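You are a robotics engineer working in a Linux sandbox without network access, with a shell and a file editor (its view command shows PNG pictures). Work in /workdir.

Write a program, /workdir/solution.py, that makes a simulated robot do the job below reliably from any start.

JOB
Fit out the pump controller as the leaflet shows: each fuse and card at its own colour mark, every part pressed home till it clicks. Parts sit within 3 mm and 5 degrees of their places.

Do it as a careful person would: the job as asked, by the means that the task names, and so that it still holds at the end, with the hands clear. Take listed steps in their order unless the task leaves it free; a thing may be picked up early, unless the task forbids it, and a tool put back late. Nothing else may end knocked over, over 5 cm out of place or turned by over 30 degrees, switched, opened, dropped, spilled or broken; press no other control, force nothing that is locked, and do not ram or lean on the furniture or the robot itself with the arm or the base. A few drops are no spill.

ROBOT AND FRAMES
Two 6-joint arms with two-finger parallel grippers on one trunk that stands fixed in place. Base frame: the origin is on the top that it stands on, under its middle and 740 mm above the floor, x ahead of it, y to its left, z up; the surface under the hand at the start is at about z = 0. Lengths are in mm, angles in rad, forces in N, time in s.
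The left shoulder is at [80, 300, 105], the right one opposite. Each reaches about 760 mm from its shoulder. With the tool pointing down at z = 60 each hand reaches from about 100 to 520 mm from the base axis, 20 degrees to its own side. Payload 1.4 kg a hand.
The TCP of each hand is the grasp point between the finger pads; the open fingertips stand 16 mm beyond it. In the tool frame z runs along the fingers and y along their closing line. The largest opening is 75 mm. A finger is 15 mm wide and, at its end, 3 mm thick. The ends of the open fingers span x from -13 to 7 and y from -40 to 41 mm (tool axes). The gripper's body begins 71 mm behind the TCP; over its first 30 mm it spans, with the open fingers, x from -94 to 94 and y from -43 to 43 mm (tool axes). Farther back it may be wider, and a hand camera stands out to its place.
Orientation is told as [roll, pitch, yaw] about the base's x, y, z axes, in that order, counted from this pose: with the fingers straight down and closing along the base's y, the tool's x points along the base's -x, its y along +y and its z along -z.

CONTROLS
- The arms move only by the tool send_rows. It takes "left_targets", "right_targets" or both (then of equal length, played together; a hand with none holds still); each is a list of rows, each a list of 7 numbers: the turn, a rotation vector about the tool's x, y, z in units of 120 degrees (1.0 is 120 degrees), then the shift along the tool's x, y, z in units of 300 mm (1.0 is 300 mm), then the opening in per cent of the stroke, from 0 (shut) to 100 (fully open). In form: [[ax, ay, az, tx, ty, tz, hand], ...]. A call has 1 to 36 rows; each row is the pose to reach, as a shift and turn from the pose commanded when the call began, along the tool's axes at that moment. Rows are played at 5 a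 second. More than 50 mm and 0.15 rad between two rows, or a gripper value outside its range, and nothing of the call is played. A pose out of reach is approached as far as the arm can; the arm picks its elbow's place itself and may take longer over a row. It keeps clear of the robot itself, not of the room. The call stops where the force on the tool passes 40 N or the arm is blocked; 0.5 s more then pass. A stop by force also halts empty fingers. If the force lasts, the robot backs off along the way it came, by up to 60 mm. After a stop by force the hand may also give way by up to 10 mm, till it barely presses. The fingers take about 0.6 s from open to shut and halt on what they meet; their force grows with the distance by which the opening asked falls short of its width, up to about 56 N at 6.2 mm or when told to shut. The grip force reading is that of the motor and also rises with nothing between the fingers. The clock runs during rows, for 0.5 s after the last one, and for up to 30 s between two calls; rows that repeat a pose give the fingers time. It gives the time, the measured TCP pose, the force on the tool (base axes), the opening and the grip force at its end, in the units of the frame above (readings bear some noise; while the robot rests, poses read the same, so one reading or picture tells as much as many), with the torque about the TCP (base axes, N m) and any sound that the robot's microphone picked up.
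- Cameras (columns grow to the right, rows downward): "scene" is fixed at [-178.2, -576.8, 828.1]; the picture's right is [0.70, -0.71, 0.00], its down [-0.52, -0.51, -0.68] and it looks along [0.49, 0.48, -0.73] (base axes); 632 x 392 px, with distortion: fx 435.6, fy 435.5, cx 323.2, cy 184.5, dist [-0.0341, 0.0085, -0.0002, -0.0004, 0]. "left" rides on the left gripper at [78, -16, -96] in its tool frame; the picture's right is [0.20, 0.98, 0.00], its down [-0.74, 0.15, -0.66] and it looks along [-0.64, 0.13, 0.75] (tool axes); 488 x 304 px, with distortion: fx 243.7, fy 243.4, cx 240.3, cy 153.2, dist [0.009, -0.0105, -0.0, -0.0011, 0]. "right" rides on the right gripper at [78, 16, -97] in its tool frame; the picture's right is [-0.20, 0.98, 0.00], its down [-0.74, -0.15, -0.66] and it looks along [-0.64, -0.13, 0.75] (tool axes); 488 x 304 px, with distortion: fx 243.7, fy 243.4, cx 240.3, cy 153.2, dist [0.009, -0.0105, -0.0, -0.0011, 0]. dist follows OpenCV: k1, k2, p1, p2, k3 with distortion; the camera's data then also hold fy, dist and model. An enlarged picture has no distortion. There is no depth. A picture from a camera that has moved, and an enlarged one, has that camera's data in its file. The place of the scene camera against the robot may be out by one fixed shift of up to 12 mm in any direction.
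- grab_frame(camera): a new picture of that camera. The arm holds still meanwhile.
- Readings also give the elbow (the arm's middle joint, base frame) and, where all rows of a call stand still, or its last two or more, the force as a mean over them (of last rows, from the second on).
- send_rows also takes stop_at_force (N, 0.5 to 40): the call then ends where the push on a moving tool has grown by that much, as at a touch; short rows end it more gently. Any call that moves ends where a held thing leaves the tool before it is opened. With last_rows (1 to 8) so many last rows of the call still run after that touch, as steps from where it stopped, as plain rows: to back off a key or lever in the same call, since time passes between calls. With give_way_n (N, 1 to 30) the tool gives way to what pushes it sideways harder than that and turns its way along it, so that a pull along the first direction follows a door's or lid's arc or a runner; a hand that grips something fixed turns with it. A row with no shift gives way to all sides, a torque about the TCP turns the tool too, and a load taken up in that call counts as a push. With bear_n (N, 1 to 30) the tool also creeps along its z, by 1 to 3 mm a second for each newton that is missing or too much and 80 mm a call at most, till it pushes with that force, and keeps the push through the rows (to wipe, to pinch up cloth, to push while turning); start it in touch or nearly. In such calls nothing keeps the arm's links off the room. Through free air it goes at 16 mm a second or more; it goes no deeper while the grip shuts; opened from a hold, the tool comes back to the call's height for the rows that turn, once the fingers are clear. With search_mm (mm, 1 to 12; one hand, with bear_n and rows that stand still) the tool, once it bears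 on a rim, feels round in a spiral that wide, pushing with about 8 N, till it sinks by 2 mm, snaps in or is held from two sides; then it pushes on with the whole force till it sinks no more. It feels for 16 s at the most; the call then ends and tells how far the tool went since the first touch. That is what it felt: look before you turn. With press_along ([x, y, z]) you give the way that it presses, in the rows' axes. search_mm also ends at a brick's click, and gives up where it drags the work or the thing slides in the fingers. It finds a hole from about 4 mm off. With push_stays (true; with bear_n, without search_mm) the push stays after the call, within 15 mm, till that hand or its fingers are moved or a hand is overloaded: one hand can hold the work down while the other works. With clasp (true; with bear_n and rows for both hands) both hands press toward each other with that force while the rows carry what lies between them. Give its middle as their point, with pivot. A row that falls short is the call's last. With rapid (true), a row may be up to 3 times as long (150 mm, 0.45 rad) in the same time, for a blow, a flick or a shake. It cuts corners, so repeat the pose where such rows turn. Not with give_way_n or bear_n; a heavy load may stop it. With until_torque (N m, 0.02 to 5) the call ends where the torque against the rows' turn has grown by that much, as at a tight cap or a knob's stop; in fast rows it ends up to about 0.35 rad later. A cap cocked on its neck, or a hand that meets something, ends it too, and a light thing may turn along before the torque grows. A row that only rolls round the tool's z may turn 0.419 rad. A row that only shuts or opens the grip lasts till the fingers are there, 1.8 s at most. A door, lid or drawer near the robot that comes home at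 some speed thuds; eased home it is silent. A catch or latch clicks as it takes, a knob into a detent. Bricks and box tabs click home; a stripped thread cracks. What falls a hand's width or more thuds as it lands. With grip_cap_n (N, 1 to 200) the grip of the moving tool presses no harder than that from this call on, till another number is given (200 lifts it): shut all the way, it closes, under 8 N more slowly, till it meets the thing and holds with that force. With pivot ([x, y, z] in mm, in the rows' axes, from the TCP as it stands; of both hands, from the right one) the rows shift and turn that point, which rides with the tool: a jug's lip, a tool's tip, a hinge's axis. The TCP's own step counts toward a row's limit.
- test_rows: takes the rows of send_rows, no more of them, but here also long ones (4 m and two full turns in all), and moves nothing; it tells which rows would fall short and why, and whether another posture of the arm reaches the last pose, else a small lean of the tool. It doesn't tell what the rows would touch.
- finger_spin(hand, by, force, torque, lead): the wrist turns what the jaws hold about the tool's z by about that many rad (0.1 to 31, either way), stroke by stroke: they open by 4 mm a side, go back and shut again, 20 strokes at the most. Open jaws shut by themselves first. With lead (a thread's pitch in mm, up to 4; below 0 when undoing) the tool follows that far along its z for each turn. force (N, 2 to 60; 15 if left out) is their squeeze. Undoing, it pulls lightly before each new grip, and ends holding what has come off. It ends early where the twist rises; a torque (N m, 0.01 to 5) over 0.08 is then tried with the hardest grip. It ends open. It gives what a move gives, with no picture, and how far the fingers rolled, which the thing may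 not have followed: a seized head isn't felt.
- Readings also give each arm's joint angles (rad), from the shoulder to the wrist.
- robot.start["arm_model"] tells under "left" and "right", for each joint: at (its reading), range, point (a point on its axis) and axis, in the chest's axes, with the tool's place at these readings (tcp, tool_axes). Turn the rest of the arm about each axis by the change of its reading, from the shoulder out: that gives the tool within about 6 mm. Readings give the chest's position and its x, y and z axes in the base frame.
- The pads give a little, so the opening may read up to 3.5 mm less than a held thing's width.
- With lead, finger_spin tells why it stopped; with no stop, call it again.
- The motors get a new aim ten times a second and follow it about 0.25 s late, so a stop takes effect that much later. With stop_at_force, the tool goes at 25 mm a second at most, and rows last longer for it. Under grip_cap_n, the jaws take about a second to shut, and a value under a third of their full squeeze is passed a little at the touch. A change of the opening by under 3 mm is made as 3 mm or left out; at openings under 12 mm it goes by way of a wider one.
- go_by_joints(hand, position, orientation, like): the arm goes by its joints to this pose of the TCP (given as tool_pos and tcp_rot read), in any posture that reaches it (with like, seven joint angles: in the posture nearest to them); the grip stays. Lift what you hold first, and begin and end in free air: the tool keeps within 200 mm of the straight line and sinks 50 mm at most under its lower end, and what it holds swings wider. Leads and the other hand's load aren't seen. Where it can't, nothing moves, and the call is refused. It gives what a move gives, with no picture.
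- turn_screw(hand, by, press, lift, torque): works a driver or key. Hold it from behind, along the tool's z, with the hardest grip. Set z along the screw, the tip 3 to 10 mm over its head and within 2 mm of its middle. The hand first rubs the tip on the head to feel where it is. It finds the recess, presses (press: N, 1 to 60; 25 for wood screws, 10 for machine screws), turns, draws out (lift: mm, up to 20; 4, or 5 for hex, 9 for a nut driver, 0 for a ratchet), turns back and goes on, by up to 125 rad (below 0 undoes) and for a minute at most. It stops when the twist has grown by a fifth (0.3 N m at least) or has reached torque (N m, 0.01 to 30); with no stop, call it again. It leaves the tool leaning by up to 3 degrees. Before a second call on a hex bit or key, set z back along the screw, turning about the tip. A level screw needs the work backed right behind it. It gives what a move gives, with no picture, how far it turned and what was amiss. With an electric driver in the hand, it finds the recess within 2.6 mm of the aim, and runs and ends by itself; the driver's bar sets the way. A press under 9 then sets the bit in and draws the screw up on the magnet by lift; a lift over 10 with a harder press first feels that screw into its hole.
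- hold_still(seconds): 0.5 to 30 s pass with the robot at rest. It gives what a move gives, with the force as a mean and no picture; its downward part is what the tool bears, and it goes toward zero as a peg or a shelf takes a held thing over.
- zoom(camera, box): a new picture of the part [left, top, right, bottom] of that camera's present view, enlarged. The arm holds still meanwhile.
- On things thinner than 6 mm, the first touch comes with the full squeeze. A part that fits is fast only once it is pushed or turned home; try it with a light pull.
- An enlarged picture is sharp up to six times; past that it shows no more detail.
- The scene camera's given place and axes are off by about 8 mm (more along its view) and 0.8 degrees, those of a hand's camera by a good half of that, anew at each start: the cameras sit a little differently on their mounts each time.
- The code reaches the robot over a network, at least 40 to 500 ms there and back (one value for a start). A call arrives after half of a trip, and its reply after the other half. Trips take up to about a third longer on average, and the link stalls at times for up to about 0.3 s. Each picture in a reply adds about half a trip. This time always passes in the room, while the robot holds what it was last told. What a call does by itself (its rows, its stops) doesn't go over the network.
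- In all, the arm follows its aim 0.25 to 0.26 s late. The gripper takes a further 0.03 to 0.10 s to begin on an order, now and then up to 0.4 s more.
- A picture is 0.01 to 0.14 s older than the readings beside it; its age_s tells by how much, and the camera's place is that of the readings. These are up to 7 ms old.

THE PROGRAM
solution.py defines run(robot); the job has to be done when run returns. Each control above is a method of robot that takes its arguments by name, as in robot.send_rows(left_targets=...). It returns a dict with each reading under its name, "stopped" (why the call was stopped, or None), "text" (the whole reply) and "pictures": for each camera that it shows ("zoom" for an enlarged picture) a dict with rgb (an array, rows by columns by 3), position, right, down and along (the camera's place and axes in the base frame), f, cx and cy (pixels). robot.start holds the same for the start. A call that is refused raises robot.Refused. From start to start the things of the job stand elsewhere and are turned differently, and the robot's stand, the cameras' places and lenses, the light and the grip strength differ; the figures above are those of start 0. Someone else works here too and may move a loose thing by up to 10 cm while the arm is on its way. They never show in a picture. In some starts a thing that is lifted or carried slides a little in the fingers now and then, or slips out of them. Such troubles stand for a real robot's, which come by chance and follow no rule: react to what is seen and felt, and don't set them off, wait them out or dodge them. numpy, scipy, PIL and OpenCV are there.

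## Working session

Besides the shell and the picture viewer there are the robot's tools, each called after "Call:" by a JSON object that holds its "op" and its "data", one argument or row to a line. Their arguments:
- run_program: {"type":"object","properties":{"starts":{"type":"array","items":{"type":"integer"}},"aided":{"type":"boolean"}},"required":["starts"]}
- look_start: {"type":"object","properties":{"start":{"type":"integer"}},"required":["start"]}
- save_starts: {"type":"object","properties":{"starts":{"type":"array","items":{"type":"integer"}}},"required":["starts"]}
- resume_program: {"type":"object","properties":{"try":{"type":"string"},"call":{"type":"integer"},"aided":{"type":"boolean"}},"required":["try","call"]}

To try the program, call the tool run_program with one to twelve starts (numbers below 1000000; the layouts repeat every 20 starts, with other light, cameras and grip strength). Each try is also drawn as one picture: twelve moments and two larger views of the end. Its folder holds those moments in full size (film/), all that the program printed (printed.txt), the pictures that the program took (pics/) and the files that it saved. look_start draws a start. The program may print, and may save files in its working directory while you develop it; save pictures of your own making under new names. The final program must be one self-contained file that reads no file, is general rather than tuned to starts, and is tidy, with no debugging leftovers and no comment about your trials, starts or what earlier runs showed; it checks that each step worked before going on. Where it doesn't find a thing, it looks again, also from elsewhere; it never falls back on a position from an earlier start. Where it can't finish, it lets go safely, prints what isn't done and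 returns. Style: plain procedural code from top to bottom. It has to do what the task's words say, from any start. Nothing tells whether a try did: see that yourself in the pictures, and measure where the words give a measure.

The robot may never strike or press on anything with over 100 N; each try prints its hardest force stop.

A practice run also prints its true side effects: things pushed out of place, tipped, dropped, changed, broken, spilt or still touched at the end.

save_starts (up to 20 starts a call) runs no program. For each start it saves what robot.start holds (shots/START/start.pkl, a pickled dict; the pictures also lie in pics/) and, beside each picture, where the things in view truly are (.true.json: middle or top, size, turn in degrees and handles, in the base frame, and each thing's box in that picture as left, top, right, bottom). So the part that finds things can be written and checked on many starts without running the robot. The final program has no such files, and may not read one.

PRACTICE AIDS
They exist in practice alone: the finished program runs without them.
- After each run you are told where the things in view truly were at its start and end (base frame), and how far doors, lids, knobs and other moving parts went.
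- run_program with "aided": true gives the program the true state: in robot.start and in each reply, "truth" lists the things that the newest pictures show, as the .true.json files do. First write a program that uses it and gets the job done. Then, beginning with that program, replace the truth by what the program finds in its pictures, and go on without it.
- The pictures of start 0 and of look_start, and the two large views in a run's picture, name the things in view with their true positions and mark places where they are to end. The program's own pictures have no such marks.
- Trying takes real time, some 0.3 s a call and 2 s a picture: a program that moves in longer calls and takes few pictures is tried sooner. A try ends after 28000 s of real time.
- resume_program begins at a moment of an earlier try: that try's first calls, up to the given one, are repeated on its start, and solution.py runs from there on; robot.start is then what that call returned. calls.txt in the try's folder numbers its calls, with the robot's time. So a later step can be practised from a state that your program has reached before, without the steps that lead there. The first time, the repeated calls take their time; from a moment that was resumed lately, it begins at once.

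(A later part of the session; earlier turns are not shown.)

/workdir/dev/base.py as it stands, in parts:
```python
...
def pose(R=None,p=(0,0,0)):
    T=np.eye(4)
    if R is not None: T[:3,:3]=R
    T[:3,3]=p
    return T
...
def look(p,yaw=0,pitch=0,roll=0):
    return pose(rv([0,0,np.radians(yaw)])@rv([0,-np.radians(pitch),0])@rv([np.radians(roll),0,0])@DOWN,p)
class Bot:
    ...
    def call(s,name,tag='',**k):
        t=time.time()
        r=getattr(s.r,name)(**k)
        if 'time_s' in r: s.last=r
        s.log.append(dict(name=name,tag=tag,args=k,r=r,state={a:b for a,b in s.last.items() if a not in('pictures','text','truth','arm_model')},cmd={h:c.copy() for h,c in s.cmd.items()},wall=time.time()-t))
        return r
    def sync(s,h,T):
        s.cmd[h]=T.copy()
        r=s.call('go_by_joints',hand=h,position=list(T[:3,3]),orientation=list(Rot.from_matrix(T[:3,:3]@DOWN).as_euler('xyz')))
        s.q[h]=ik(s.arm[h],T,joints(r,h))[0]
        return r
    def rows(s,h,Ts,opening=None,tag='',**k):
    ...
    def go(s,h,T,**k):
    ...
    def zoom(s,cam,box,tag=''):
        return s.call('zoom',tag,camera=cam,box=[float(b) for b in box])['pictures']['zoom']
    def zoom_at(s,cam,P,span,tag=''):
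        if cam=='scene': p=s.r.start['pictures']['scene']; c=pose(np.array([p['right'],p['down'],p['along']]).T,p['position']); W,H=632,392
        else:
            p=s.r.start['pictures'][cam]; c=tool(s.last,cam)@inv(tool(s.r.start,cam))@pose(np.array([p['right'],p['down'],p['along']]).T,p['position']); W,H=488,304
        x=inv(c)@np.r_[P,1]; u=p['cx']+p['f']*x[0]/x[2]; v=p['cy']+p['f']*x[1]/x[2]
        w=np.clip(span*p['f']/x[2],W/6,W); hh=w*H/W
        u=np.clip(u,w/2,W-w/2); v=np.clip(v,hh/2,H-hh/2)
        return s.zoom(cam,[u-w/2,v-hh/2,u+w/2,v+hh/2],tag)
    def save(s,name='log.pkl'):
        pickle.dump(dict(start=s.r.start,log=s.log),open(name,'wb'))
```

View /workdir/v/a.png

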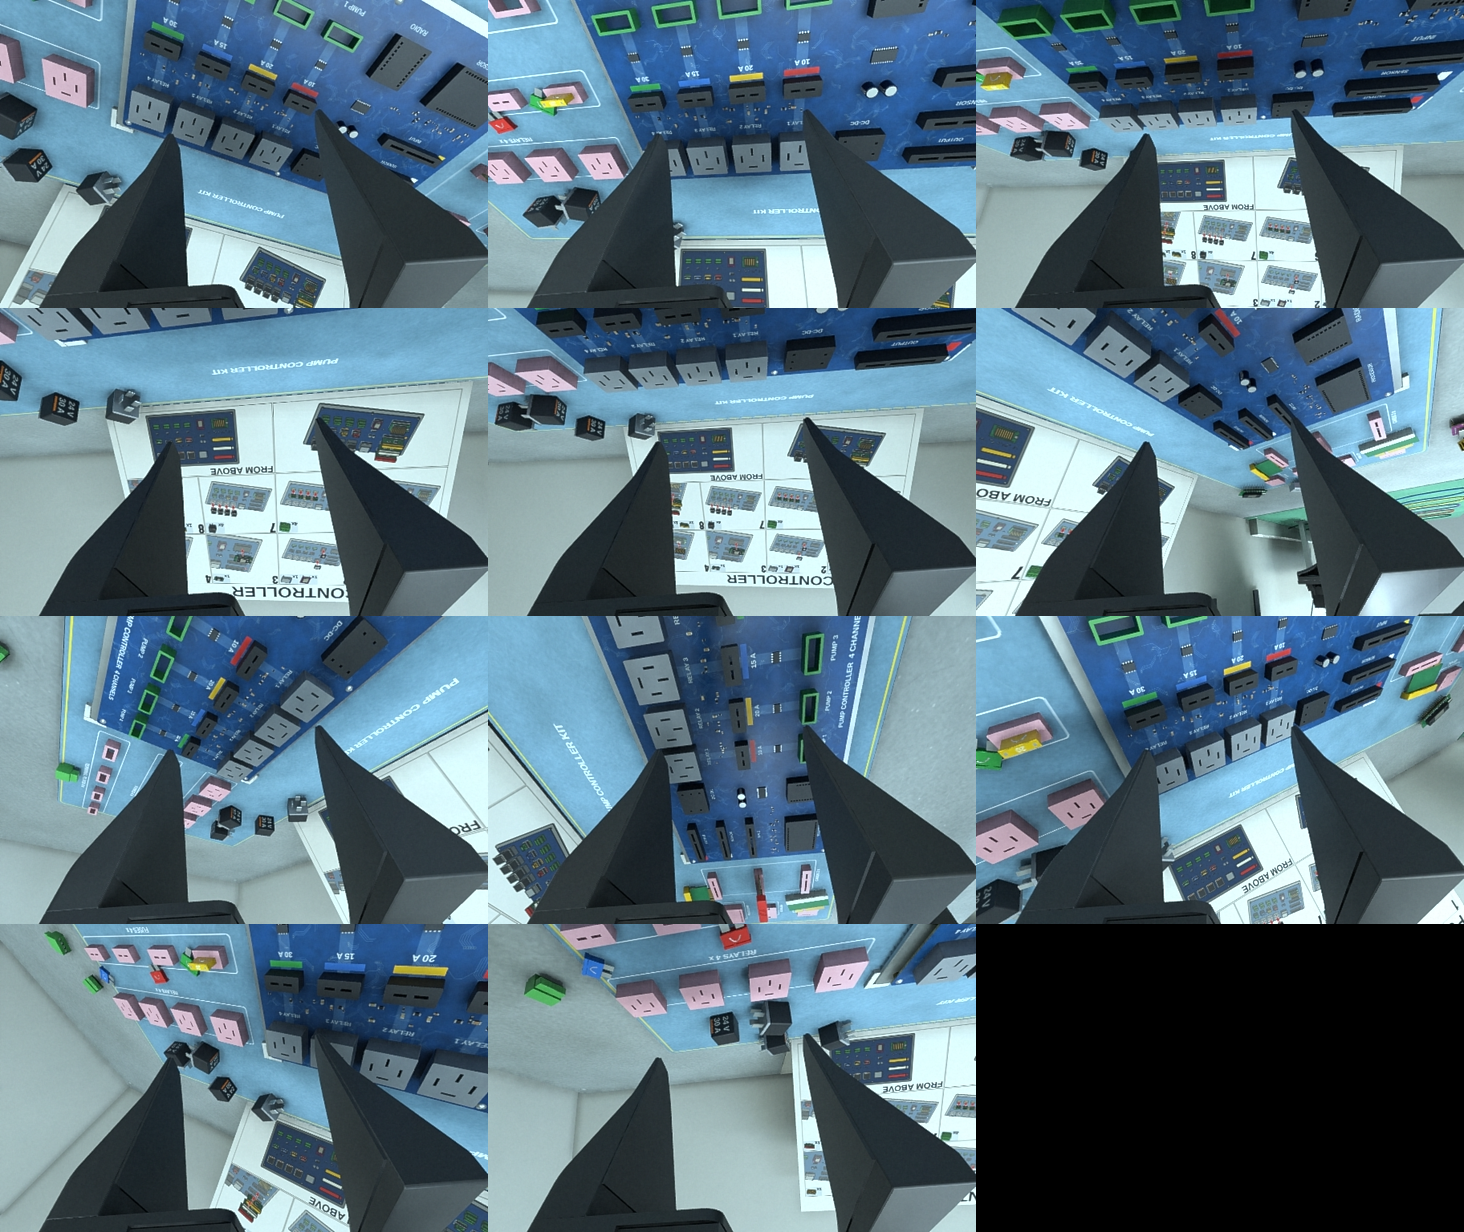

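```bash
cd /workdir && cat > solution.py <<'EOF'
import sys; sys.path.insert(0,'/workdir/dev')
from base import *
def run(robot):
    b=Bot(robot)
    t0=time.time(); print('begin',time.ctime())
    try:
        b.sync('right',look([130,-600,130],-70)); b.sync('left',look([130,600,130],70))
        r=b.call('grab_frame','clear',camera='scene')
        things=r['truth']
        for t in things:
            b.zoom_at('scene',t['centre'],50,'part:'+t['name'])
        for h in('left','right'):
            for o in (100,60,30,0):
                b.rows(h,[b.cmd[h]]*3,o)
                b.zoom(h,[0,0,488,304],f'finger {h} {o}')
                b.zoom(h,[150,70,350,195],f'fingerz {h} {o}')
            b.rows(h,[b.cmd[h]]*3,100)
        seen=set()
        for t in things:
            P=np.array(t['centre']); h='left' if P[1]>0 else 'right'; s=1 if h=='left' else -1
            az=np.degrees(np.arctan2(P[1]-300*s,P[0]-60)); rad=np.hypot(P[1]-300*s,P[0]-60)
            key=(t['name'],t['tilt']>45)
            if rad<190 or key in seen: continue
            seen.add(key)
            for dy in (-55,55):
                T=look(P*[1,1,0]+[0,0,75],az+dy)
                T=T@pose(p=[35,0,0])
                if b.go(h,T): 
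                    b.zoom_at(h,P,max(t['size'])*1.6*1.6,'near:'+t['name']); b.zoom(h,[0,0,488,304],'full')
            b.go(h,look([330,300*s,120]))
        print('end',time.time()-t0,time.ctime())
    finally:
        b.save()
EOF
```

```text
(no output)
```

Call:
{"op": "run_program", "data": {
  "starts": [7,1,3,17],
  "aided": true
}}

```text
start 7: the program ran to its end; ended at 104 s after 108 calls; force stops 0; side effects: none; picture: runs/006_start7/film.png
truly, at the start (base frame, mm): converter module middle [419.0, 322.0, 18.0], turned -46.0 degrees; wireless module middle [175.0, 263.0, 8.0], turned -174.0 degrees; processor module middle [512.0, 297.0, 17.0], turned -45.0 degrees; red blade fuse middle [345.0, -322.0, 11.0], turned 100.0 degrees; yellow blade fuse middle [325.0, -242.0, 20.0], turned -90.0 degrees; blue blade fuse middle [356.0, -424.0, 11.0], turned -42.0 degrees; green blade fuse middle [330.0, -267.0, 11.0], turned 53.0 degrees; terminal plug middle [159.0, -178.0, 7.0], turned -29.0 degrees; terminal plug middle [224.0, -317.0, 15.0], turned -89.0 degrees; terminal plug middle [373.0, -482.0, 7.0], turned 21.0 degrees; terminal plug middle [316.0, -500.0, 7.0], turned 160.0 degrees; cube relay middle [511.0, -209.0, 21.0], turned 155.0 degrees; cube relay middle [446.0, -297.0, 21.0], turned -142.0 degrees; cube relay middle [511.0, -290.0, 21.0], turned -122.0 degrees; cube relay middle [464.0, -343.0, 21.0], turned 82.0 degrees; red output card middle [331.0, 172.0, 32.0], turned -90.0 degrees
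truly, at the end (base frame, mm): converter module middle [419.0, 322.0, 18.0], turned -46.0 degrees; wireless module middle [175.0, 263.0, 8.0], turned -174.0 degrees; processor module middle [512.0, 297.0, 17.0], turned -45.0 degrees; finned cooler middle [156.0, 321.0, 11.0], turned 60.0 degrees; red blade fuse middle [345.0, -322.0, 11.0], turned 100.0 degrees; yellow blade fuse middle [325.0, -242.0, 20.0], turned -90.0 degrees; blue blade fuse middle [356.0, -424.0, 11.0], turned -42.0 degrees; green blade fuse middle [330.0, -267.0, 11.0], turned 53.0 degrees; terminal plug middle [159.0, -178.0, 7.0], turned -29.0 degrees; terminal plug middle [224.0, -317.0, 15.0], turned -89.0 degrees; terminal plug middle [373.0, -482.0, 7.0], turned 21.0 degrees; terminal plug middle [316.0, -500.0, 7.0], turned 160.0 degrees; cube relay middle [511.0, -209.0, 21.0], turned 155.0 degrees; cube relay middle [446.0, -297.0, 21.0], turned -142.0 degrees; cube relay middle [511.0, -290.0, 21.0], turned -122.0 degrees; cube relay middle [464.0, -343.0, 21.0], turned 82.0 degrees
begin Sat Dec 26 05:07:24 2026
end 180.1905517578125 Sat Dec 26 05:10:24 2026

start 1: the program ran to its end; ended at 93 s after 115 calls; force stops 1, the hardest at 40 N; side effects: none; picture: runs/006_start1/film.png
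truly, at the start (base frame, mm): converter module middle [406.0, 418.0, 18.0], turned 123.0 degrees; processor module middle [522.0, 337.0, 17.0], turned -175.0 degrees; finned cooler middle [136.0, 421.0, 11.0], turned 1.0 degrees; red blade fuse middle [325.0, -254.0, 20.0], turned -90.0 degrees; yellow blade fuse middle [361.0, -134.0, 11.0], turned -35.0 degrees; blue blade fuse middle [280.0, -273.0, 11.0], turned 47.0 degrees; green blade fuse middle [347.0, -189.0, 11.0], turned -78.0 degrees; terminal plug middle [189.0, -169.0, 7.0], turned 139.0 degrees; terminal plug middle [277.0, -373.0, 7.0], turned -103.0 degrees; terminal plug middle [178.0, -357.0, 7.0], turned 28.0 degrees; terminal plug middle [332.0, -368.0, 7.0], turned -61.0 degrees; cube relay middle [475.0, -162.0, 21.0], turned 111.0 degrees; cube relay middle [395.0, -198.0, 29.0], turned -90.0 degrees; cube relay middle [480.0, -216.0, 21.0], turned 149.0 degrees; cube relay middle [395.0, -308.0, 29.0], turned -90.0 degrees; red output card middle [297.0, 295.0, 12.0], turned -80.0 degrees
truly, at the end (base frame, mm): converter module middle [406.0, 418.0, 18.0], turned 123.0 degrees; wireless module middle [279.0, 395.0, 17.0], turned 140.0 degrees; processor module middle [522.0, 337.0, 17.0], turned -175.0 degrees; finned cooler middle [136.0, 421.0, 11.0], turned 1.0 degrees; yellow blade fuse middle [361.0, -134.0, 11.0], turned -35.0 degrees; green blade fuse middle [347.0, -189.0, 11.0], turned -78.0 degrees; terminal plug middle [189.0, -169.0, 7.0], turned 139.0 degrees; terminal plug middle [178.0, -357.0, 7.0], turned 28.0 degrees; cube relay middle [475.0, -162.0, 21.0], turned 111.0 degrees; cube relay middle [395.0, -198.0, 29.0], turned -90.0 degrees; cube relay middle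 [480.0, -216.0, 21.0], turned 149.0 degrees; red output card middle [297.0, 295.0, 12.0], turned -80.0 degrees; white sensor card middle [229.0, 328.0, 12.0], turned 172.0 degrees; yellow input card middle [439.0, 310.0, 12.0], turned 130.0 degrees; controller backplane middle [330.0, 50.0, 21.0], turned -90.0 degrees; controller kit board middle [375.0, 50.0, 11.0], turned -90.0 degrees
begin Sat Dec 26 05:07:22 2026
end 169.51226139068604 Sat Dec 26 05:10:12 2026

start 3: the program ran to its end; ended at 114 s after 112 calls; force stops 0; side effects: none; picture: runs/006_start3/film.png
truly, at the start (base frame, mm): converter module middle [372.0, 334.0, 18.0], turned 162.0 degrees; wireless module middle [257.0, 326.0, 16.0], turned 109.0 degrees; processor module middle [520.0, 213.0, 17.0], turned 137.0 degrees; finned cooler middle [295.0, 265.0, 19.0], turned 101.0 degrees; red blade fuse middle [242.0, -344.0, 11.0], turned -128.0 degrees; yellow blade fuse middle [356.0, -241.0, 11.0], turned 119.0 degrees; blue blade fuse middle [339.0, -445.0, 6.0], turned 43.0 degrees; green blade fuse middle [296.0, -273.0, 11.0], turned -72.0 degrees; terminal plug middle [219.0, -236.0, 15.0], turned -171.0 degrees; terminal plug middle [197.0, -371.0, 12.0], turned -89.0 degrees; terminal plug middle [298.0, -382.0, 15.0], turned 86.0 degrees; terminal plug middle [187.0, -418.0, 7.0], turned 50.0 degrees; cube relay middle [456.0, -154.0, 21.0], turned 145.0 degrees; cube relay middle [420.0, -278.0, 23.0], turned 0.0 degrees; cube relay middle [516.0, -276.0, 21.0], turned 114.0 degrees; cube relay middle [395.0, -408.0, 29.0], turned -90.0 degrees
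truly, at the end (base frame, mm): converter module middle [372.0, 334.0, 18.0], turned 162.0 degrees; wireless module middle [257.0, 326.0, 16.0], turned 109.0 degrees; processor module middle [520.0, 213.0, 17.0], turned 137.0 degrees; finned cooler middle [295.0, 265.0, 19.0], turned 101.0 degrees; yellow blade fuse middle [356.0, -241.0, 11.0], turned 119.0 degrees; blue blade fuse middle [339.0, -445.0, 6.0], turned 43.0 degrees; green blade fuse middle [296.0, -273.0, 11.0], turned -72.0 degrees; terminal plug middle [298.0, -382.0, 15.0], turned 86.0 degrees; terminal plug middle [187.0, -418.0, 7.0], turned 50.0 degrees; cube relay middle [456.0, -154.0, 21.0], turned 145.0 degrees; cube relay middle [455.0, -216.0, 21.0], turned -164.0 degrees; cube relay middle [516.0, -276.0, 21.0], turned 113.0 degrees; cube relay middle [395.0, -408.0, 29.0], turned -90.0 degrees; red output card middle [336.0, 227.0, 16.0], turned -16.0 degrees; white sensor card middle [200.0, 244.0, 10.0], turned -41.0 degrees; yellow input card middle [408.0, 233.0, 17.0], turned -1.0 degrees
begin Sat Dec 26 05:07:25 2026
unreachable left [494.94654253 188.55978174  75.        ] [ 0.17  1.38 -0.27  2.02  1.57  0.94]
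end 195.0283317565918 Sat Dec 26 05:10:40 2026

start 17: the program ran to its end; ended at 111 s after 109 calls; force stops 0; side effects: none; picture: runs/006_start17/film.png
truly, at the start (base frame, mm): converter module middle [390.0, 359.0, 10.0], turned 38.0 degrees; wireless module middle [161.0, 262.0, 8.0], turned -171.0 degrees; processor module middle [535.0, 214.0, 17.0], turned 32.0 degrees; finned cooler middle [318.0, 327.0, 19.0], turned -148.0 degrees; red blade fuse middle [293.0, -327.0, 11.0], turned -152.0 degrees; yellow blade fuse middle [325.0, -242.0, 20.0], turned -90.0 degrees; green blade fuse middle [325.0, -298.0, 20.0], turned -90.0 degrees; terminal plug middle [179.0, -235.0, 7.0], turned 23.0 degrees; terminal plug middle [158.0, -274.0, 7.0], turned 117.0 degrees; terminal plug middle [375.0, -454.0, 7.0], turned -59.0 degrees; cube relay middle [478.0, -253.0, 21.0], turned -139.0 degrees; cube relay middle [395.0, -298.0, 29.0], turned -90.0 degrees; cube relay middle [510.0, -299.0, 21.0], turned -177.0 degrees; cube relay middle [447.0, -329.0, 21.0], turned -145.0 degrees; red output card middle [281.0, 155.0, 19.0], turned 11.0 degrees; white sensor card middle [125.0, 41.0, 4.0], turned 106.0 degrees
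truly, at the end (base frame, mm): converter module middle [390.0, 359.0, 10.0], turned 38.0 degrees; wireless module middle [161.0, 262.0, 8.0], turned -171.0 degrees; processor module middle [535.0, 214.0, 17.0], turned 32.0 degrees; finned cooler middle [318.0, 327.0, 19.0], turned -148.0 degrees; red blade fuse middle [293.0, -327.0, 11.0], turned -152.0 degrees; yellow blade fuse middle [325.0, -242.0, 20.0], turned -90.0 degrees; blue blade fuse middle [294.0, -474.0, 3.0], turned -171.0 degrees; green blade fuse middle [325.0, -298.0, 20.0], turned -90.0 degrees; terminal plug middle [179.0, -235.0, 7.0], turned 23.0 degrees; terminal plug middle [158.0, -274.0, 7.0], turned 117.0 degrees; terminal plug middle [164.0, -332.0, 7.0], turned 121.0 degrees; terminal plug middle [375.0, -454.0, 7.0], turned -59.0 degrees; cube relay middle [478.0, -253.0, 21.0], turned -139.0 degrees; cube relay middle [395.0, -298.0, 29.0], turned -90.0 degrees; cube relay middle [510.0, -299.0, 21.0], turned -177.0 degrees; cube relay middle [447.0, -329.0, 21.0], turned -145.0 degrees
begin Sat Dec 26 05:07:24 2026
unreachable left [520.35377824 245.78817686  75.        ] [ 0.19  1.04  0.46  1.64  1.57 -0.94]
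unreachable left [510.13818764 189.36485668  75.        ] [0.16 1.04 0.46 1.64 1.57 0.94]
end 197.09642791748047 Sat Dec 26 05:10:41 2026
```

```bash
cd /workdir; cat > /tmp/a.py <<'EOF'
import sys; sys.path.insert(0,'/workdir/dev')
from base import *
d=pickle.load(open('runs/006_start1/log.pkl','rb'))
for i,e in enumerate(d['log']):
    if e['r'].get('stopped'): print(i,e['r']['text'],e['cmd'], d['log'][i-1]['cmd'])
seen={}
for s in (7,1,3,17):
    d=pickle.load(open(f'runs/006_start{s}/log.pkl','rb'))
    for e in d['log']:
        for t in e['r'].get('truth',[]):
            if (t['name'] not in seen): seen[t['name']]=1; print(s,t)
def sheet(name,sel,cols=3,scale=1.0):
    ims=[]
    for s in (7,1,3,17):
        d=pickle.load(open(f'runs/006_start{s}/log.pkl','rb'))
        for i,e in enumerate(d['log']):
            if e['name']=='zoom' and sel(e['tag'],s):
                im=e['r']['pictures']['zoom']['rgb'][:,:,::-1].copy(); h,w=im.shape[:2]
                im=cv2.resize(im[:,(w-h)//2:(w+h)//2],(300,300))
                cv2.putText(im,f'{s}/{i}',(3,15),0,.5,(255,255,255),1); ims.append(im)
    while len(ims)%cols: ims.append(ims[0]*0)
    cv2.imwrite(name,np.vstack([np.hstack(ims[i:i+cols]) for i in range(0,len(ims),cols)]))
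sheet('v/a.png',lambda t,s:t.startswith('near') and ('module' in t),5)
sheet('v/b.png',lambda t,s:t.startswith('near') and ('relay' in t or 'plug' in t),5)
sheet('v/c.png',lambda t,s:t.startswith('near') and ('cooler' in t or 'card' in t or 'red blade' in t or ('blue' in t and s==3)),5)
EOF
python3 /tmp/a.py | cut -c1-250
```

```text
0 time_s: 1.4
left_tool_pos: [396.9, 297.1, 112.3]
left_tcp_rot: [-0.004, 0.026, 0.0]
left_contact_force: [-3.7, -0.8, -1.3]
left_torque: [-0.01, 0.0, -0.03]
left_width: 75.1
left_gripper_force: 0.0
left_joint angles: [0.005, 0.45, 0.0, 1.325, 1.391, 1.567, 0.007]
left_elbow: [195.0, 298.9, 343.2]
right_tool_pos: [291.8, -528.2, 124.2]
right_tcp_rot: [-0.038, 0.007, -0.684]
right_contact_force: [-2.1, 3.8, -2.8]
right_torque: [-0.04, 0.01, -0.03]
right_width: 75.1
right_gripper_force: 0.1
right_joint angles: [-0.749, 0.38, 0.0, 1.374, 1.389, 1.609, -0.065]
right_elbow: [147.0, -381.1, 350.0]
the right forearm leant on something, up to 112 N
chest position: [-0.0, -0.1, 104.7]
chest axes: [[1.0, -0.0002, 0.0], [0.0002, 1.0, 0.0], [0.0, 0.0, 1.0]]
stops so far: 1
stopped (right hand): the arm was blocked; the commanded pose is now the measured one {'left': array([[-9.99712014e-01, -7.19929802e-05, -2.39975881e-02,
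         3.96800000e+02],
       [ 0.00000000e+00,  9.99995500e-01, -2.99999550e-03,
         2.97100000e+02],
       [ 2.39976961e-02, -2.99913154e-03, -9.99707515e-01,
         1.12500000e+02],
       [ 0.00000000e+00,  0.00000000e+00,  0.00000000e+00,
         1.00000000e+00]]), 'right': array([[-3.42020143e-01,  9.39692621e-01,  0.00000000e+00,
         1.30000000e+02],
       [ 9.39692621e-01,  3.42020143e-01,  0.00000000e+00,
        -6.00000000e+02],
       [ 0.00000000e+00,  0.00000000e+00, -1.00000000e+00,
         1.30000000e+02],
       [ 0.00000000e+00,  0.00000000e+00,  0.00000000e+00,
         1.00000000e+00]])} {'left': array([[-1.00000000e+00,  6.19095626e-11,  4.45712889e-09,
         3.29999999e+02],
       [ 6.19097789e-11,  1.00000000e+00, -1.07734594e-10,
         3.00000000e+02],
       [-4.45712875e-09, -1.07734953e-10, -1.00000000e+00,
         1.20000000e+02],
       [ 0.00000000e+00,  0.00000000e+00,  0.00000000e+00,
         1.00000000e+00]]), 'right': array([[-1.00000000e+00,  3.15480544e-08,  9.49847454e-08,
         3.29999948e+02],
       [ 3.15480498e-08,  1.00000000e+00, -4.70679133e-08,
        -3.00000028e+02],
       [-9.49847470e-08, -4.70679103e-08, -1.00000000e+00,
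         1.19999975e+02],
       [ 0.00000000e+00,  0.00000000e+00,  0.00000000e+00,
         1.00000000e+00]])}
1 time_s: 2.7
left_tool_pos: [361.3, 432.1, 115.0]
left_tcp_rot: [0.028, 0.021, 0.372]
left_contact_force: [-1.8, -1.6, 0.2]
left_torque: [-0.04, 0.0, 0.0]
left_width: 75.1
left_gripper_force: 0.1
left_joint angles: [-0.396, 0.412, 0.0, 1.37, 1.379, 1.599, -0.024]
left_elbow: [175.9, 349.1, 347.0]
right_tool_pos: [292.9, -526.5, 124.8]
right_tcp_rot: [-0.038, 0.007, -0.681]
right_contact_force: [1.3, -2.3, 0.7]
right_torque: [0.0, -0.03, 0.05]
right_width: 75.1
right_gripper_force: 0.1
right_joint angles: [-0.744, 0.38, 0.0, 1.374, 1.393, 1.609, -0.063]
right_elbow: [147.0, -380.0, 350.0]
the left forearm leant on something, up to 46 N
chest position: [-0.0, -0.1, 104.7]
chest axes: [[1.0, 0.0002, 0.0], [-0.0002, 1.0, 0.0], [0.0, 0.0, 1.0]]
stops so far: 2, the hardest at 40 N
stopped (left hand): the force on the tool passed its limit at 40 N (the readings are from after the stop); the commanded pose is now the measured one {'left': array([[-3.42020143e-01, -9.39692621e-01,  0.00000000e+00,
         1.30000000e+02],
       [-9.39692621e-01,  3.42020143e-01,  0.00000000e+00,
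         6.00000000e+02],
       [ 0.00000000e+00,  0.00000000e+00, -1.00000000e+00,
         1.30000000e+02],
       [ 0.00000000e+00,  0.00000000e+00,  0.00000000e+00,
         1.00000000e+00]]), 'right': array([[-3.42020143e-01,  9.39692621e-01,  0.00000000e+00,
         1.30000000e+02],
       [ 9.39692621e-01,  3.42020143e-01,  0.00000000e+00,
        -6.00000000e+02],
       [ 0.00000000e+00,  0.00000000e+00, -1.00000000e+00,
         1.30000000e+02],
       [ 0.00000000e+00,  0.00000000e+00,  0.00000000e+00,
         1.00000000e+00]])} {'left': array([[-9.99712014e-01, -7.19929802e-05, -2.39975881e-02,
         3.96800000e+02],
       [ 0.00000000e+00,  9.99995500e-01, -2.99999550e-03,
         2.97100000e+02],
       [ 2.39976961e-02, -2.99913154e-03, -9.99707515e-01,
         1.12500000e+02],
       [ 0.00000000e+00,  0.00000000e+00,  0.00000000e+00,
         1.00000000e+00]]), 'right': array([[-3.42020143e-01,  9.39692621e-01,  0.00000000e+00,
         1.30000000e+02],
       [ 9.39692621e-01,  3.42020143e-01,  0.00000000e+00,
        -6.00000000e+02],
       [ 0.00000000e+00,  0.00000000e+00, -1.00000000e+00,
         1.30000000e+02],
       [ 0.00000000e+00,  0.00000000e+00,  0.00000000e+00,
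         1.00000000e+00]])}
7 {'name': 'converter module', 'centre': [419.0, 322.0, 18.0], 'size': [32.0, 25.0, 20.0], 'yaw': -46.0, 'tilt': 0, 'foot_top_z': [8.0, 28.0]}
7 {'name': 'wireless module', 'centre': [175.0, 263.0, 8.0], 'size': [25.0, 34.0, 16.0], 'yaw': -174.0, 'tilt': 0, 'foot_top_z': [0.0, 16.0]}
7 {'name': 'processor module', 'centre': [512.0, 297.0, 17.0], 'size': [56.0, 34.0, 18.0], 'yaw': -45.0, 'tilt': 0, 'foot_top_z': [8.0, 26.0]}
7 {'name': 'red blade fuse', 'centre': [345.0, -322.0, 11.0], 'size': [19.0, 5.0, 19.0], 'yaw': 100.0, 'tilt': 90, 'foot_top_z': [8.0, 13.0]}
7 {'name': 'yellow blade fuse', 'centre': [325.0, -242.0, 20.0], 'size': [19.0, 5.0, 19.0], 'yaw': -90.0, 'tilt': 0, 'foot_top_z': [10.0, 29.0]}
7 {'name': 'blue blade fuse', 'centre': [356.0, -424.0, 11.0], 'size': [19.0, 5.0, 19.0], 'yaw': -42.0, 'tilt': 90, 'foot_top_z': [8.0, 13.0]}
7 {'name': 'green blade fuse', 'centre': [330.0, -267.0, 11.0], 'size': [19.0, 5.0, 19.0], 'yaw': 53.0, 'tilt': 90, 'foot_top_z': [8.0, 13.0]}
7 {'name': 'terminal plug', 'centre': [159.0, -178.0, 7.0], 'size': [20.0, 14.0, 23.0], 'yaw': -29.0, 'tilt': 90, 'foot_top_z': [0.0, 14.0]}
7 {'name': 'cube relay', 'centre': [511.0, -209.0, 21.0], 'size': [26.0, 26.0, 37.0], 'yaw': 155.0, 'tilt': 90, 'foot_top_z': [8.0, 34.0]}
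7 {'name': 'red output card', 'centre': [331.0, 172.0, 32.0], 'size': [64.0, 12.0, 44.0], 'yaw': -90.0, 'tilt': 0, 'foot_top_z': [10.0, 54.0]}
7 {'name': 'finned cooler', 'centre': [156.0, 321.0, 11.0], 'size': [38.0, 22.0, 21.0], 'yaw': 60.0, 'tilt': 0, 'foot_top_z': [0.0, 21.0]}
17 {'name': 'white sensor card', 'centre': [125.0, 41.0, 4.0], 'size': [64.0, 12.0, 44.0], 'yaw': 106.0, 'tilt': 81, 'foot_top_z': [-5.0, 13.0]}
```

View /workdir/v/a.png

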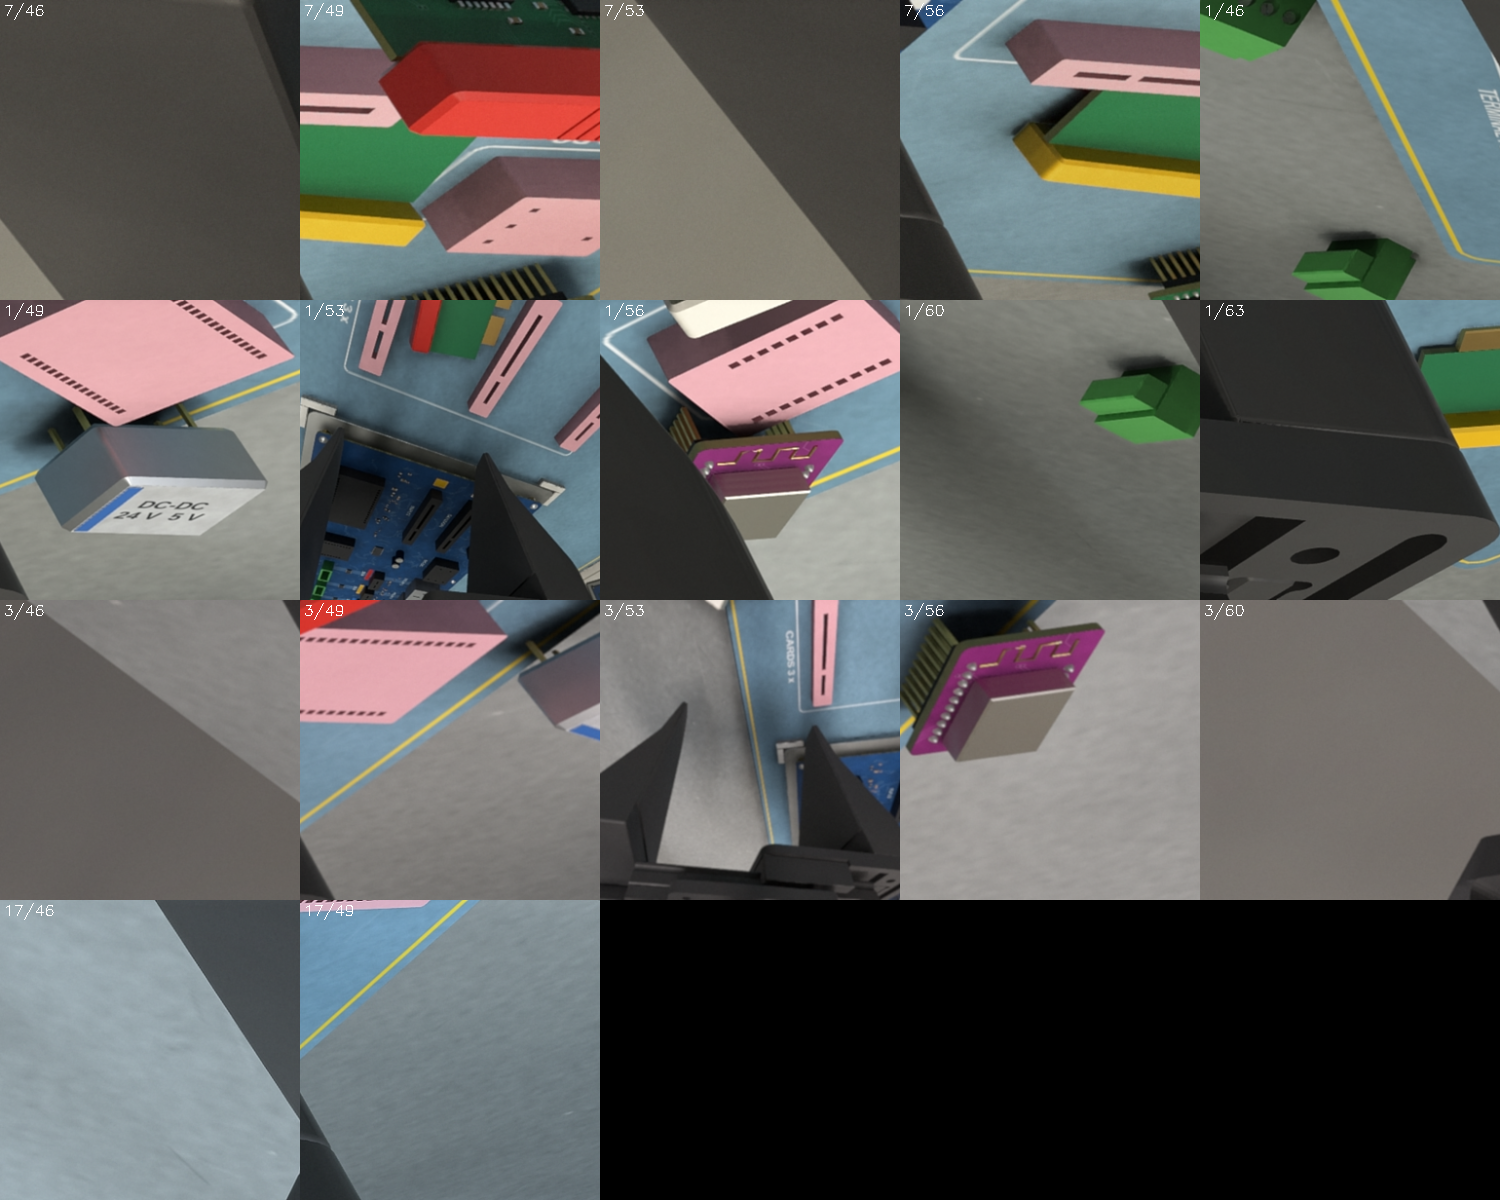

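View /workdir/v/b.png

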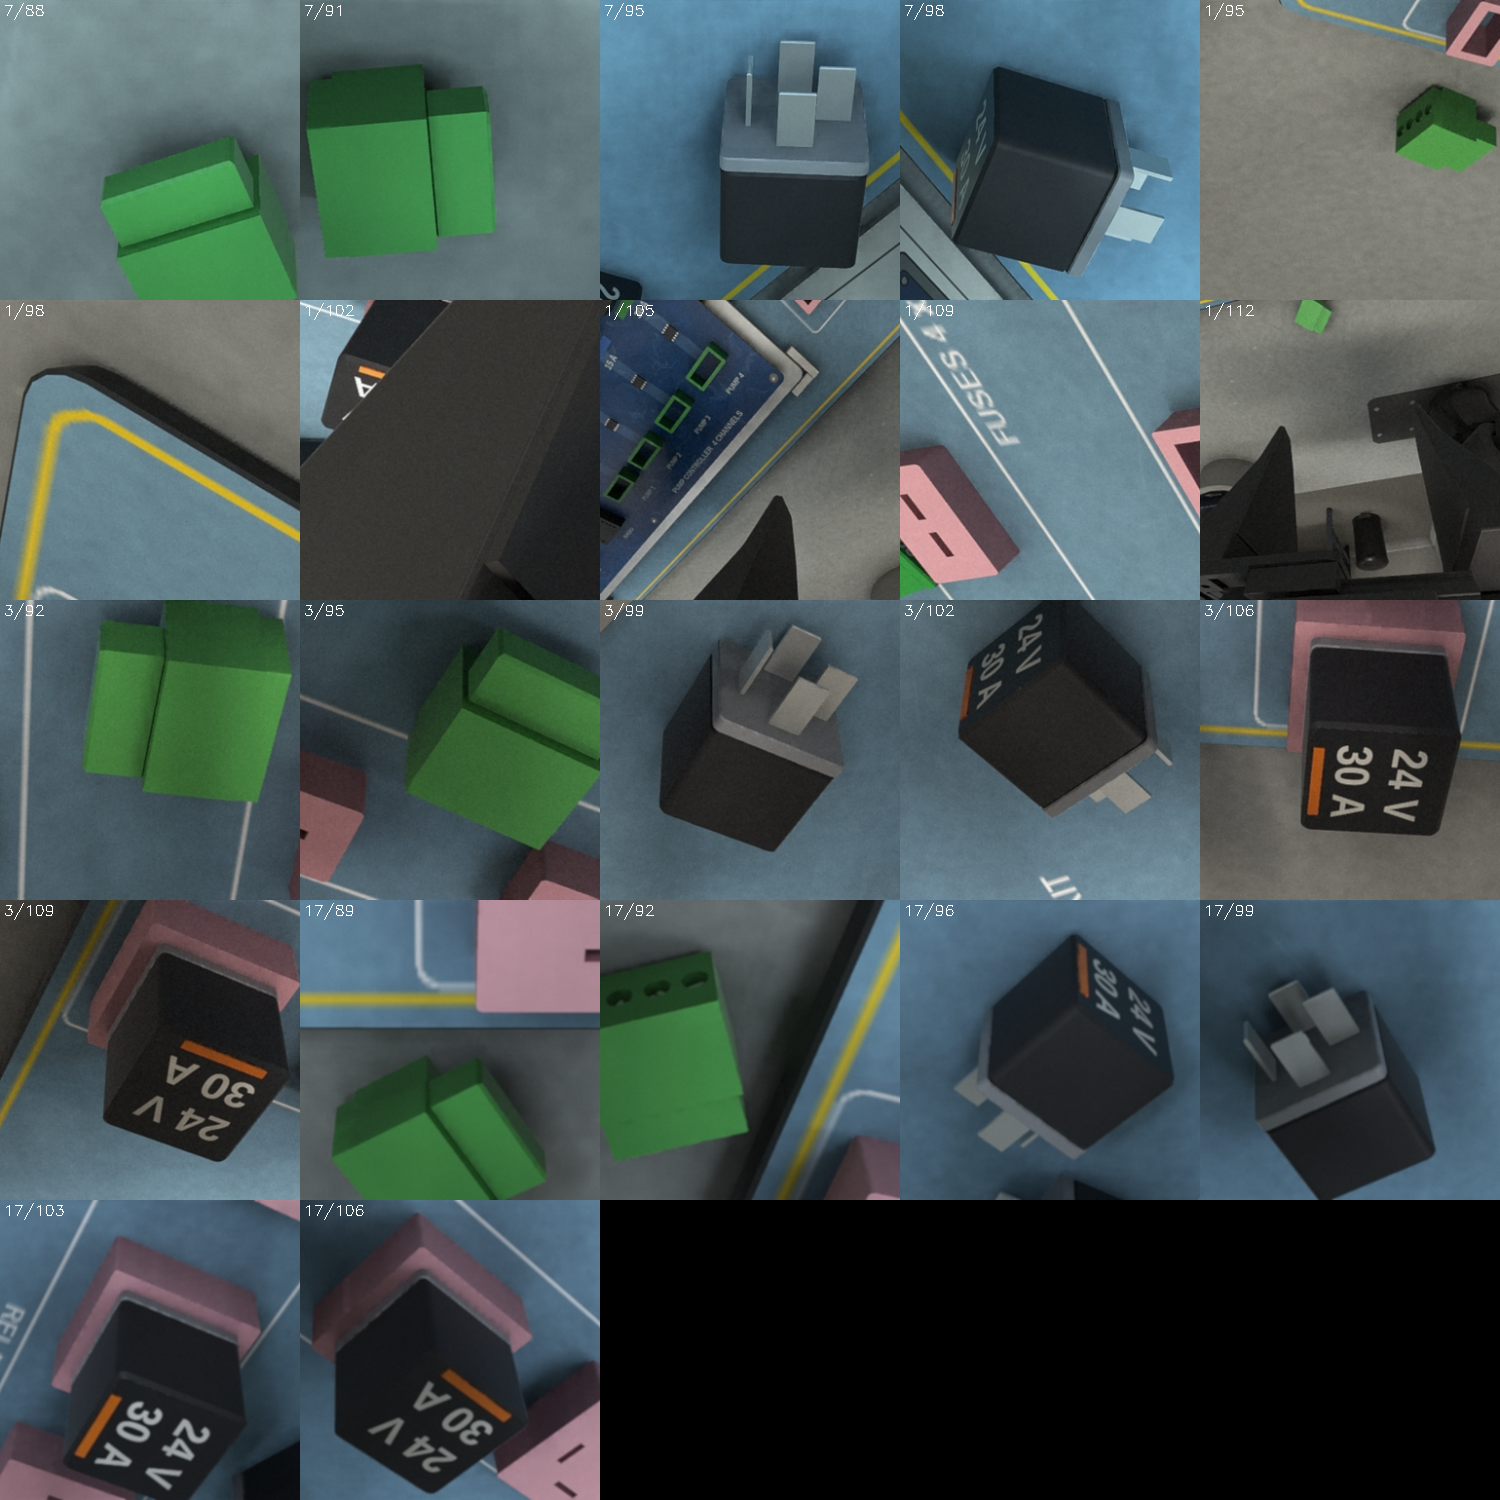

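View /workdir/v/c.png

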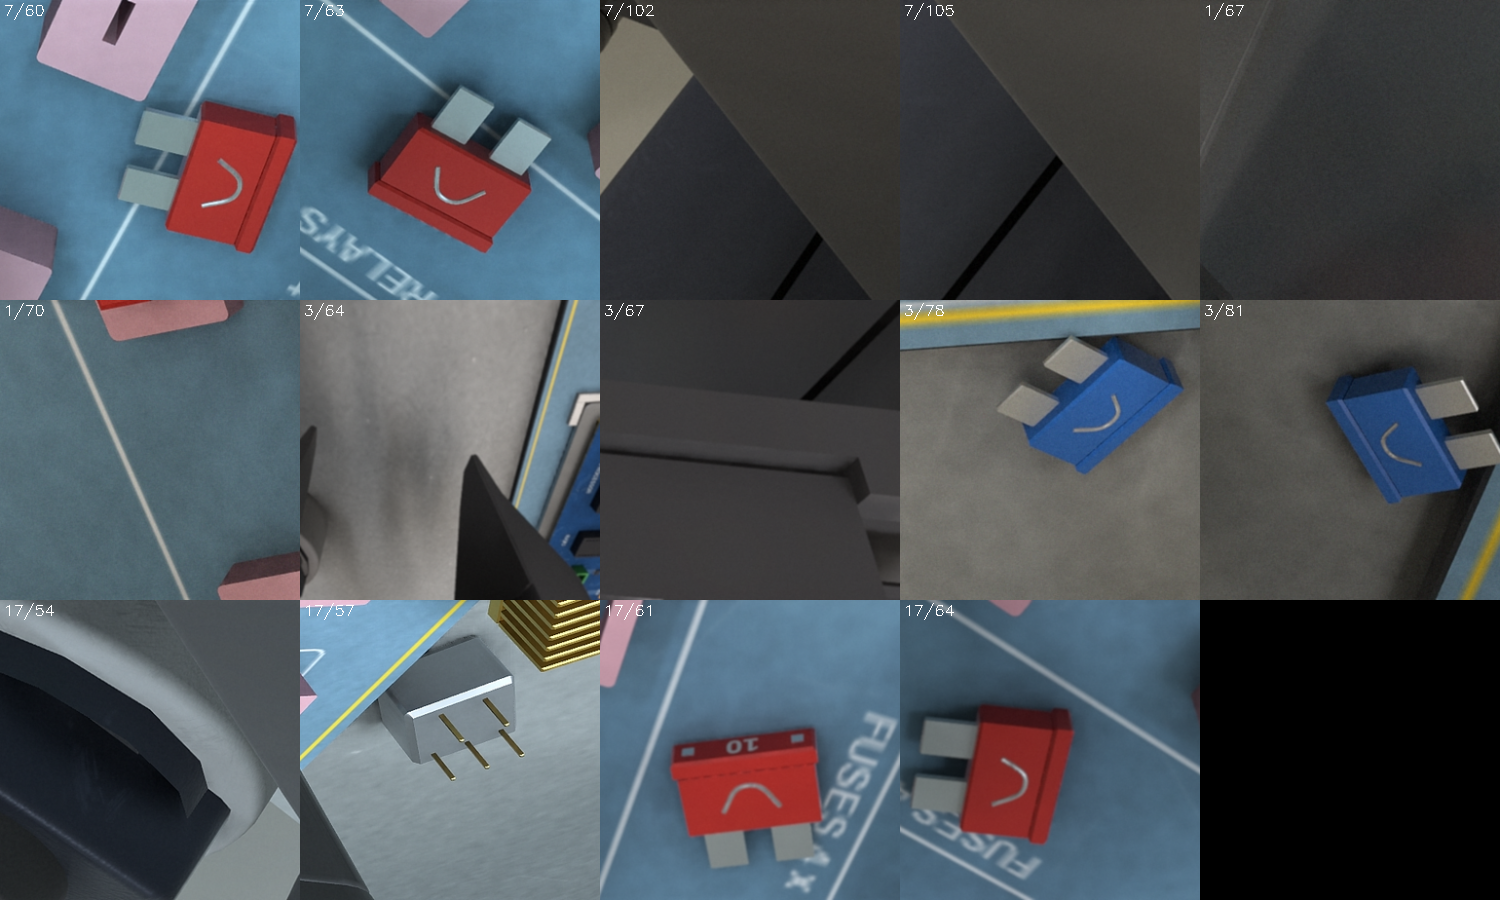

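```bash
cd /workdir; cat > /tmp/a.py <<'EOF'
import sys; sys.path.insert(0,'/workdir/dev')
from base import *
np.set_printoptions(precision=2,suppress=True,linewidth=200)
d=pickle.load(open('runs/006_start7/log.pkl','rb'))
for i,e in enumerate(d['log'][:52]):
    if e['name'] in('send_rows','go_by_joints') and (i<3 or i>40):
        s=e['state']; print(i,e['name'],e['cmd']['left'][:3,3],s['left_tool_pos'],s['left_tcp_rot'],s['left_joint angles'],[k for k in e['r'] if ' ' in k and 'chest' not in k and 'angles' not in k])
print(d['log'][1]['r']['text'][-300:])
EOF
python3 /tmp/a.py | cut -c1-330
```

```text
0 go_by_joints [396.9 297.  111.5] [396.9, 296.6, 111.5] [-0.005, 0.024, -0.002] [0.007, 0.45, 0.0, 1.33, 1.386, 1.566, 0.005] []
1 go_by_joints [130. 600. 130.] [392.8, 334.2, 110.8] [0.018, 0.031, 0.089] [-0.093, 0.445, 0.0, 1.34, 1.388, 1.588, -0.005] ['the left forearm leant on something, up to 26 N', 'stops so far', 'stopped (left hand)']
41 send_rows [130. 600. 130.] [392.7, 334.1, 110.7] [0.018, 0.032, 0.089] [-0.093, 0.445, 0.0, 1.342, 1.386, 1.588, -0.003] ['left_mean force', 'right_mean force', "right joints allow a turn about the tool's z of", 'stops so far']
44 send_rows [130. 600. 130.] [392.7, 334.1, 110.7] [0.018, 0.032, 0.089] [-0.093, 0.445, 0.0, 1.342, 1.386, 1.588, -0.003] ['left_mean force', 'right_mean force', "right joints allow a turn about the tool's z of", 'stops so far']
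45 send_rows [397.21 349.39  75.  ] [279.2, -12.2, 56.5] [-0.033, 0.002, -2.026] [1.047, 0.564, 0.0, 1.374, 1.232, 1.553, -0.981] ["left joints allow a turn about the tool's z of", 'stops so far']
48 send_rows [400.72 292.16  75.  ] [227.0, -41.5, 56.8] [0.007, 0.036, -0.111] [1.014, 0.567, 0.0, 1.372, 1.229, 1.546, 0.902] ["left joints allow a turn about the tool's z of", 'stops so far']
51 send_rows [330. 300. 120.] [208.5, 26.2, 101.8] [-0.023, 0.028, -1.126] [1.07, 0.351, 0.0, 1.51, 1.312, 1.55, -0.056] ["left joints allow a turn about the tool's z of", 'stops so far']
[83.8, -398.0, 355.9]
the left forearm leant on something, up to 26 N
chest position: [0.1, -0.0, 105.0]
chest axes: [[1.0, 0.0, 0.0], [0.0, 1.0, 0.0], [0.0, 0.0, 1.0]]
stops so far: 1
stopped (left hand): the arm was blocked (forearm on something outside); the commanded pose is now the measured one
```

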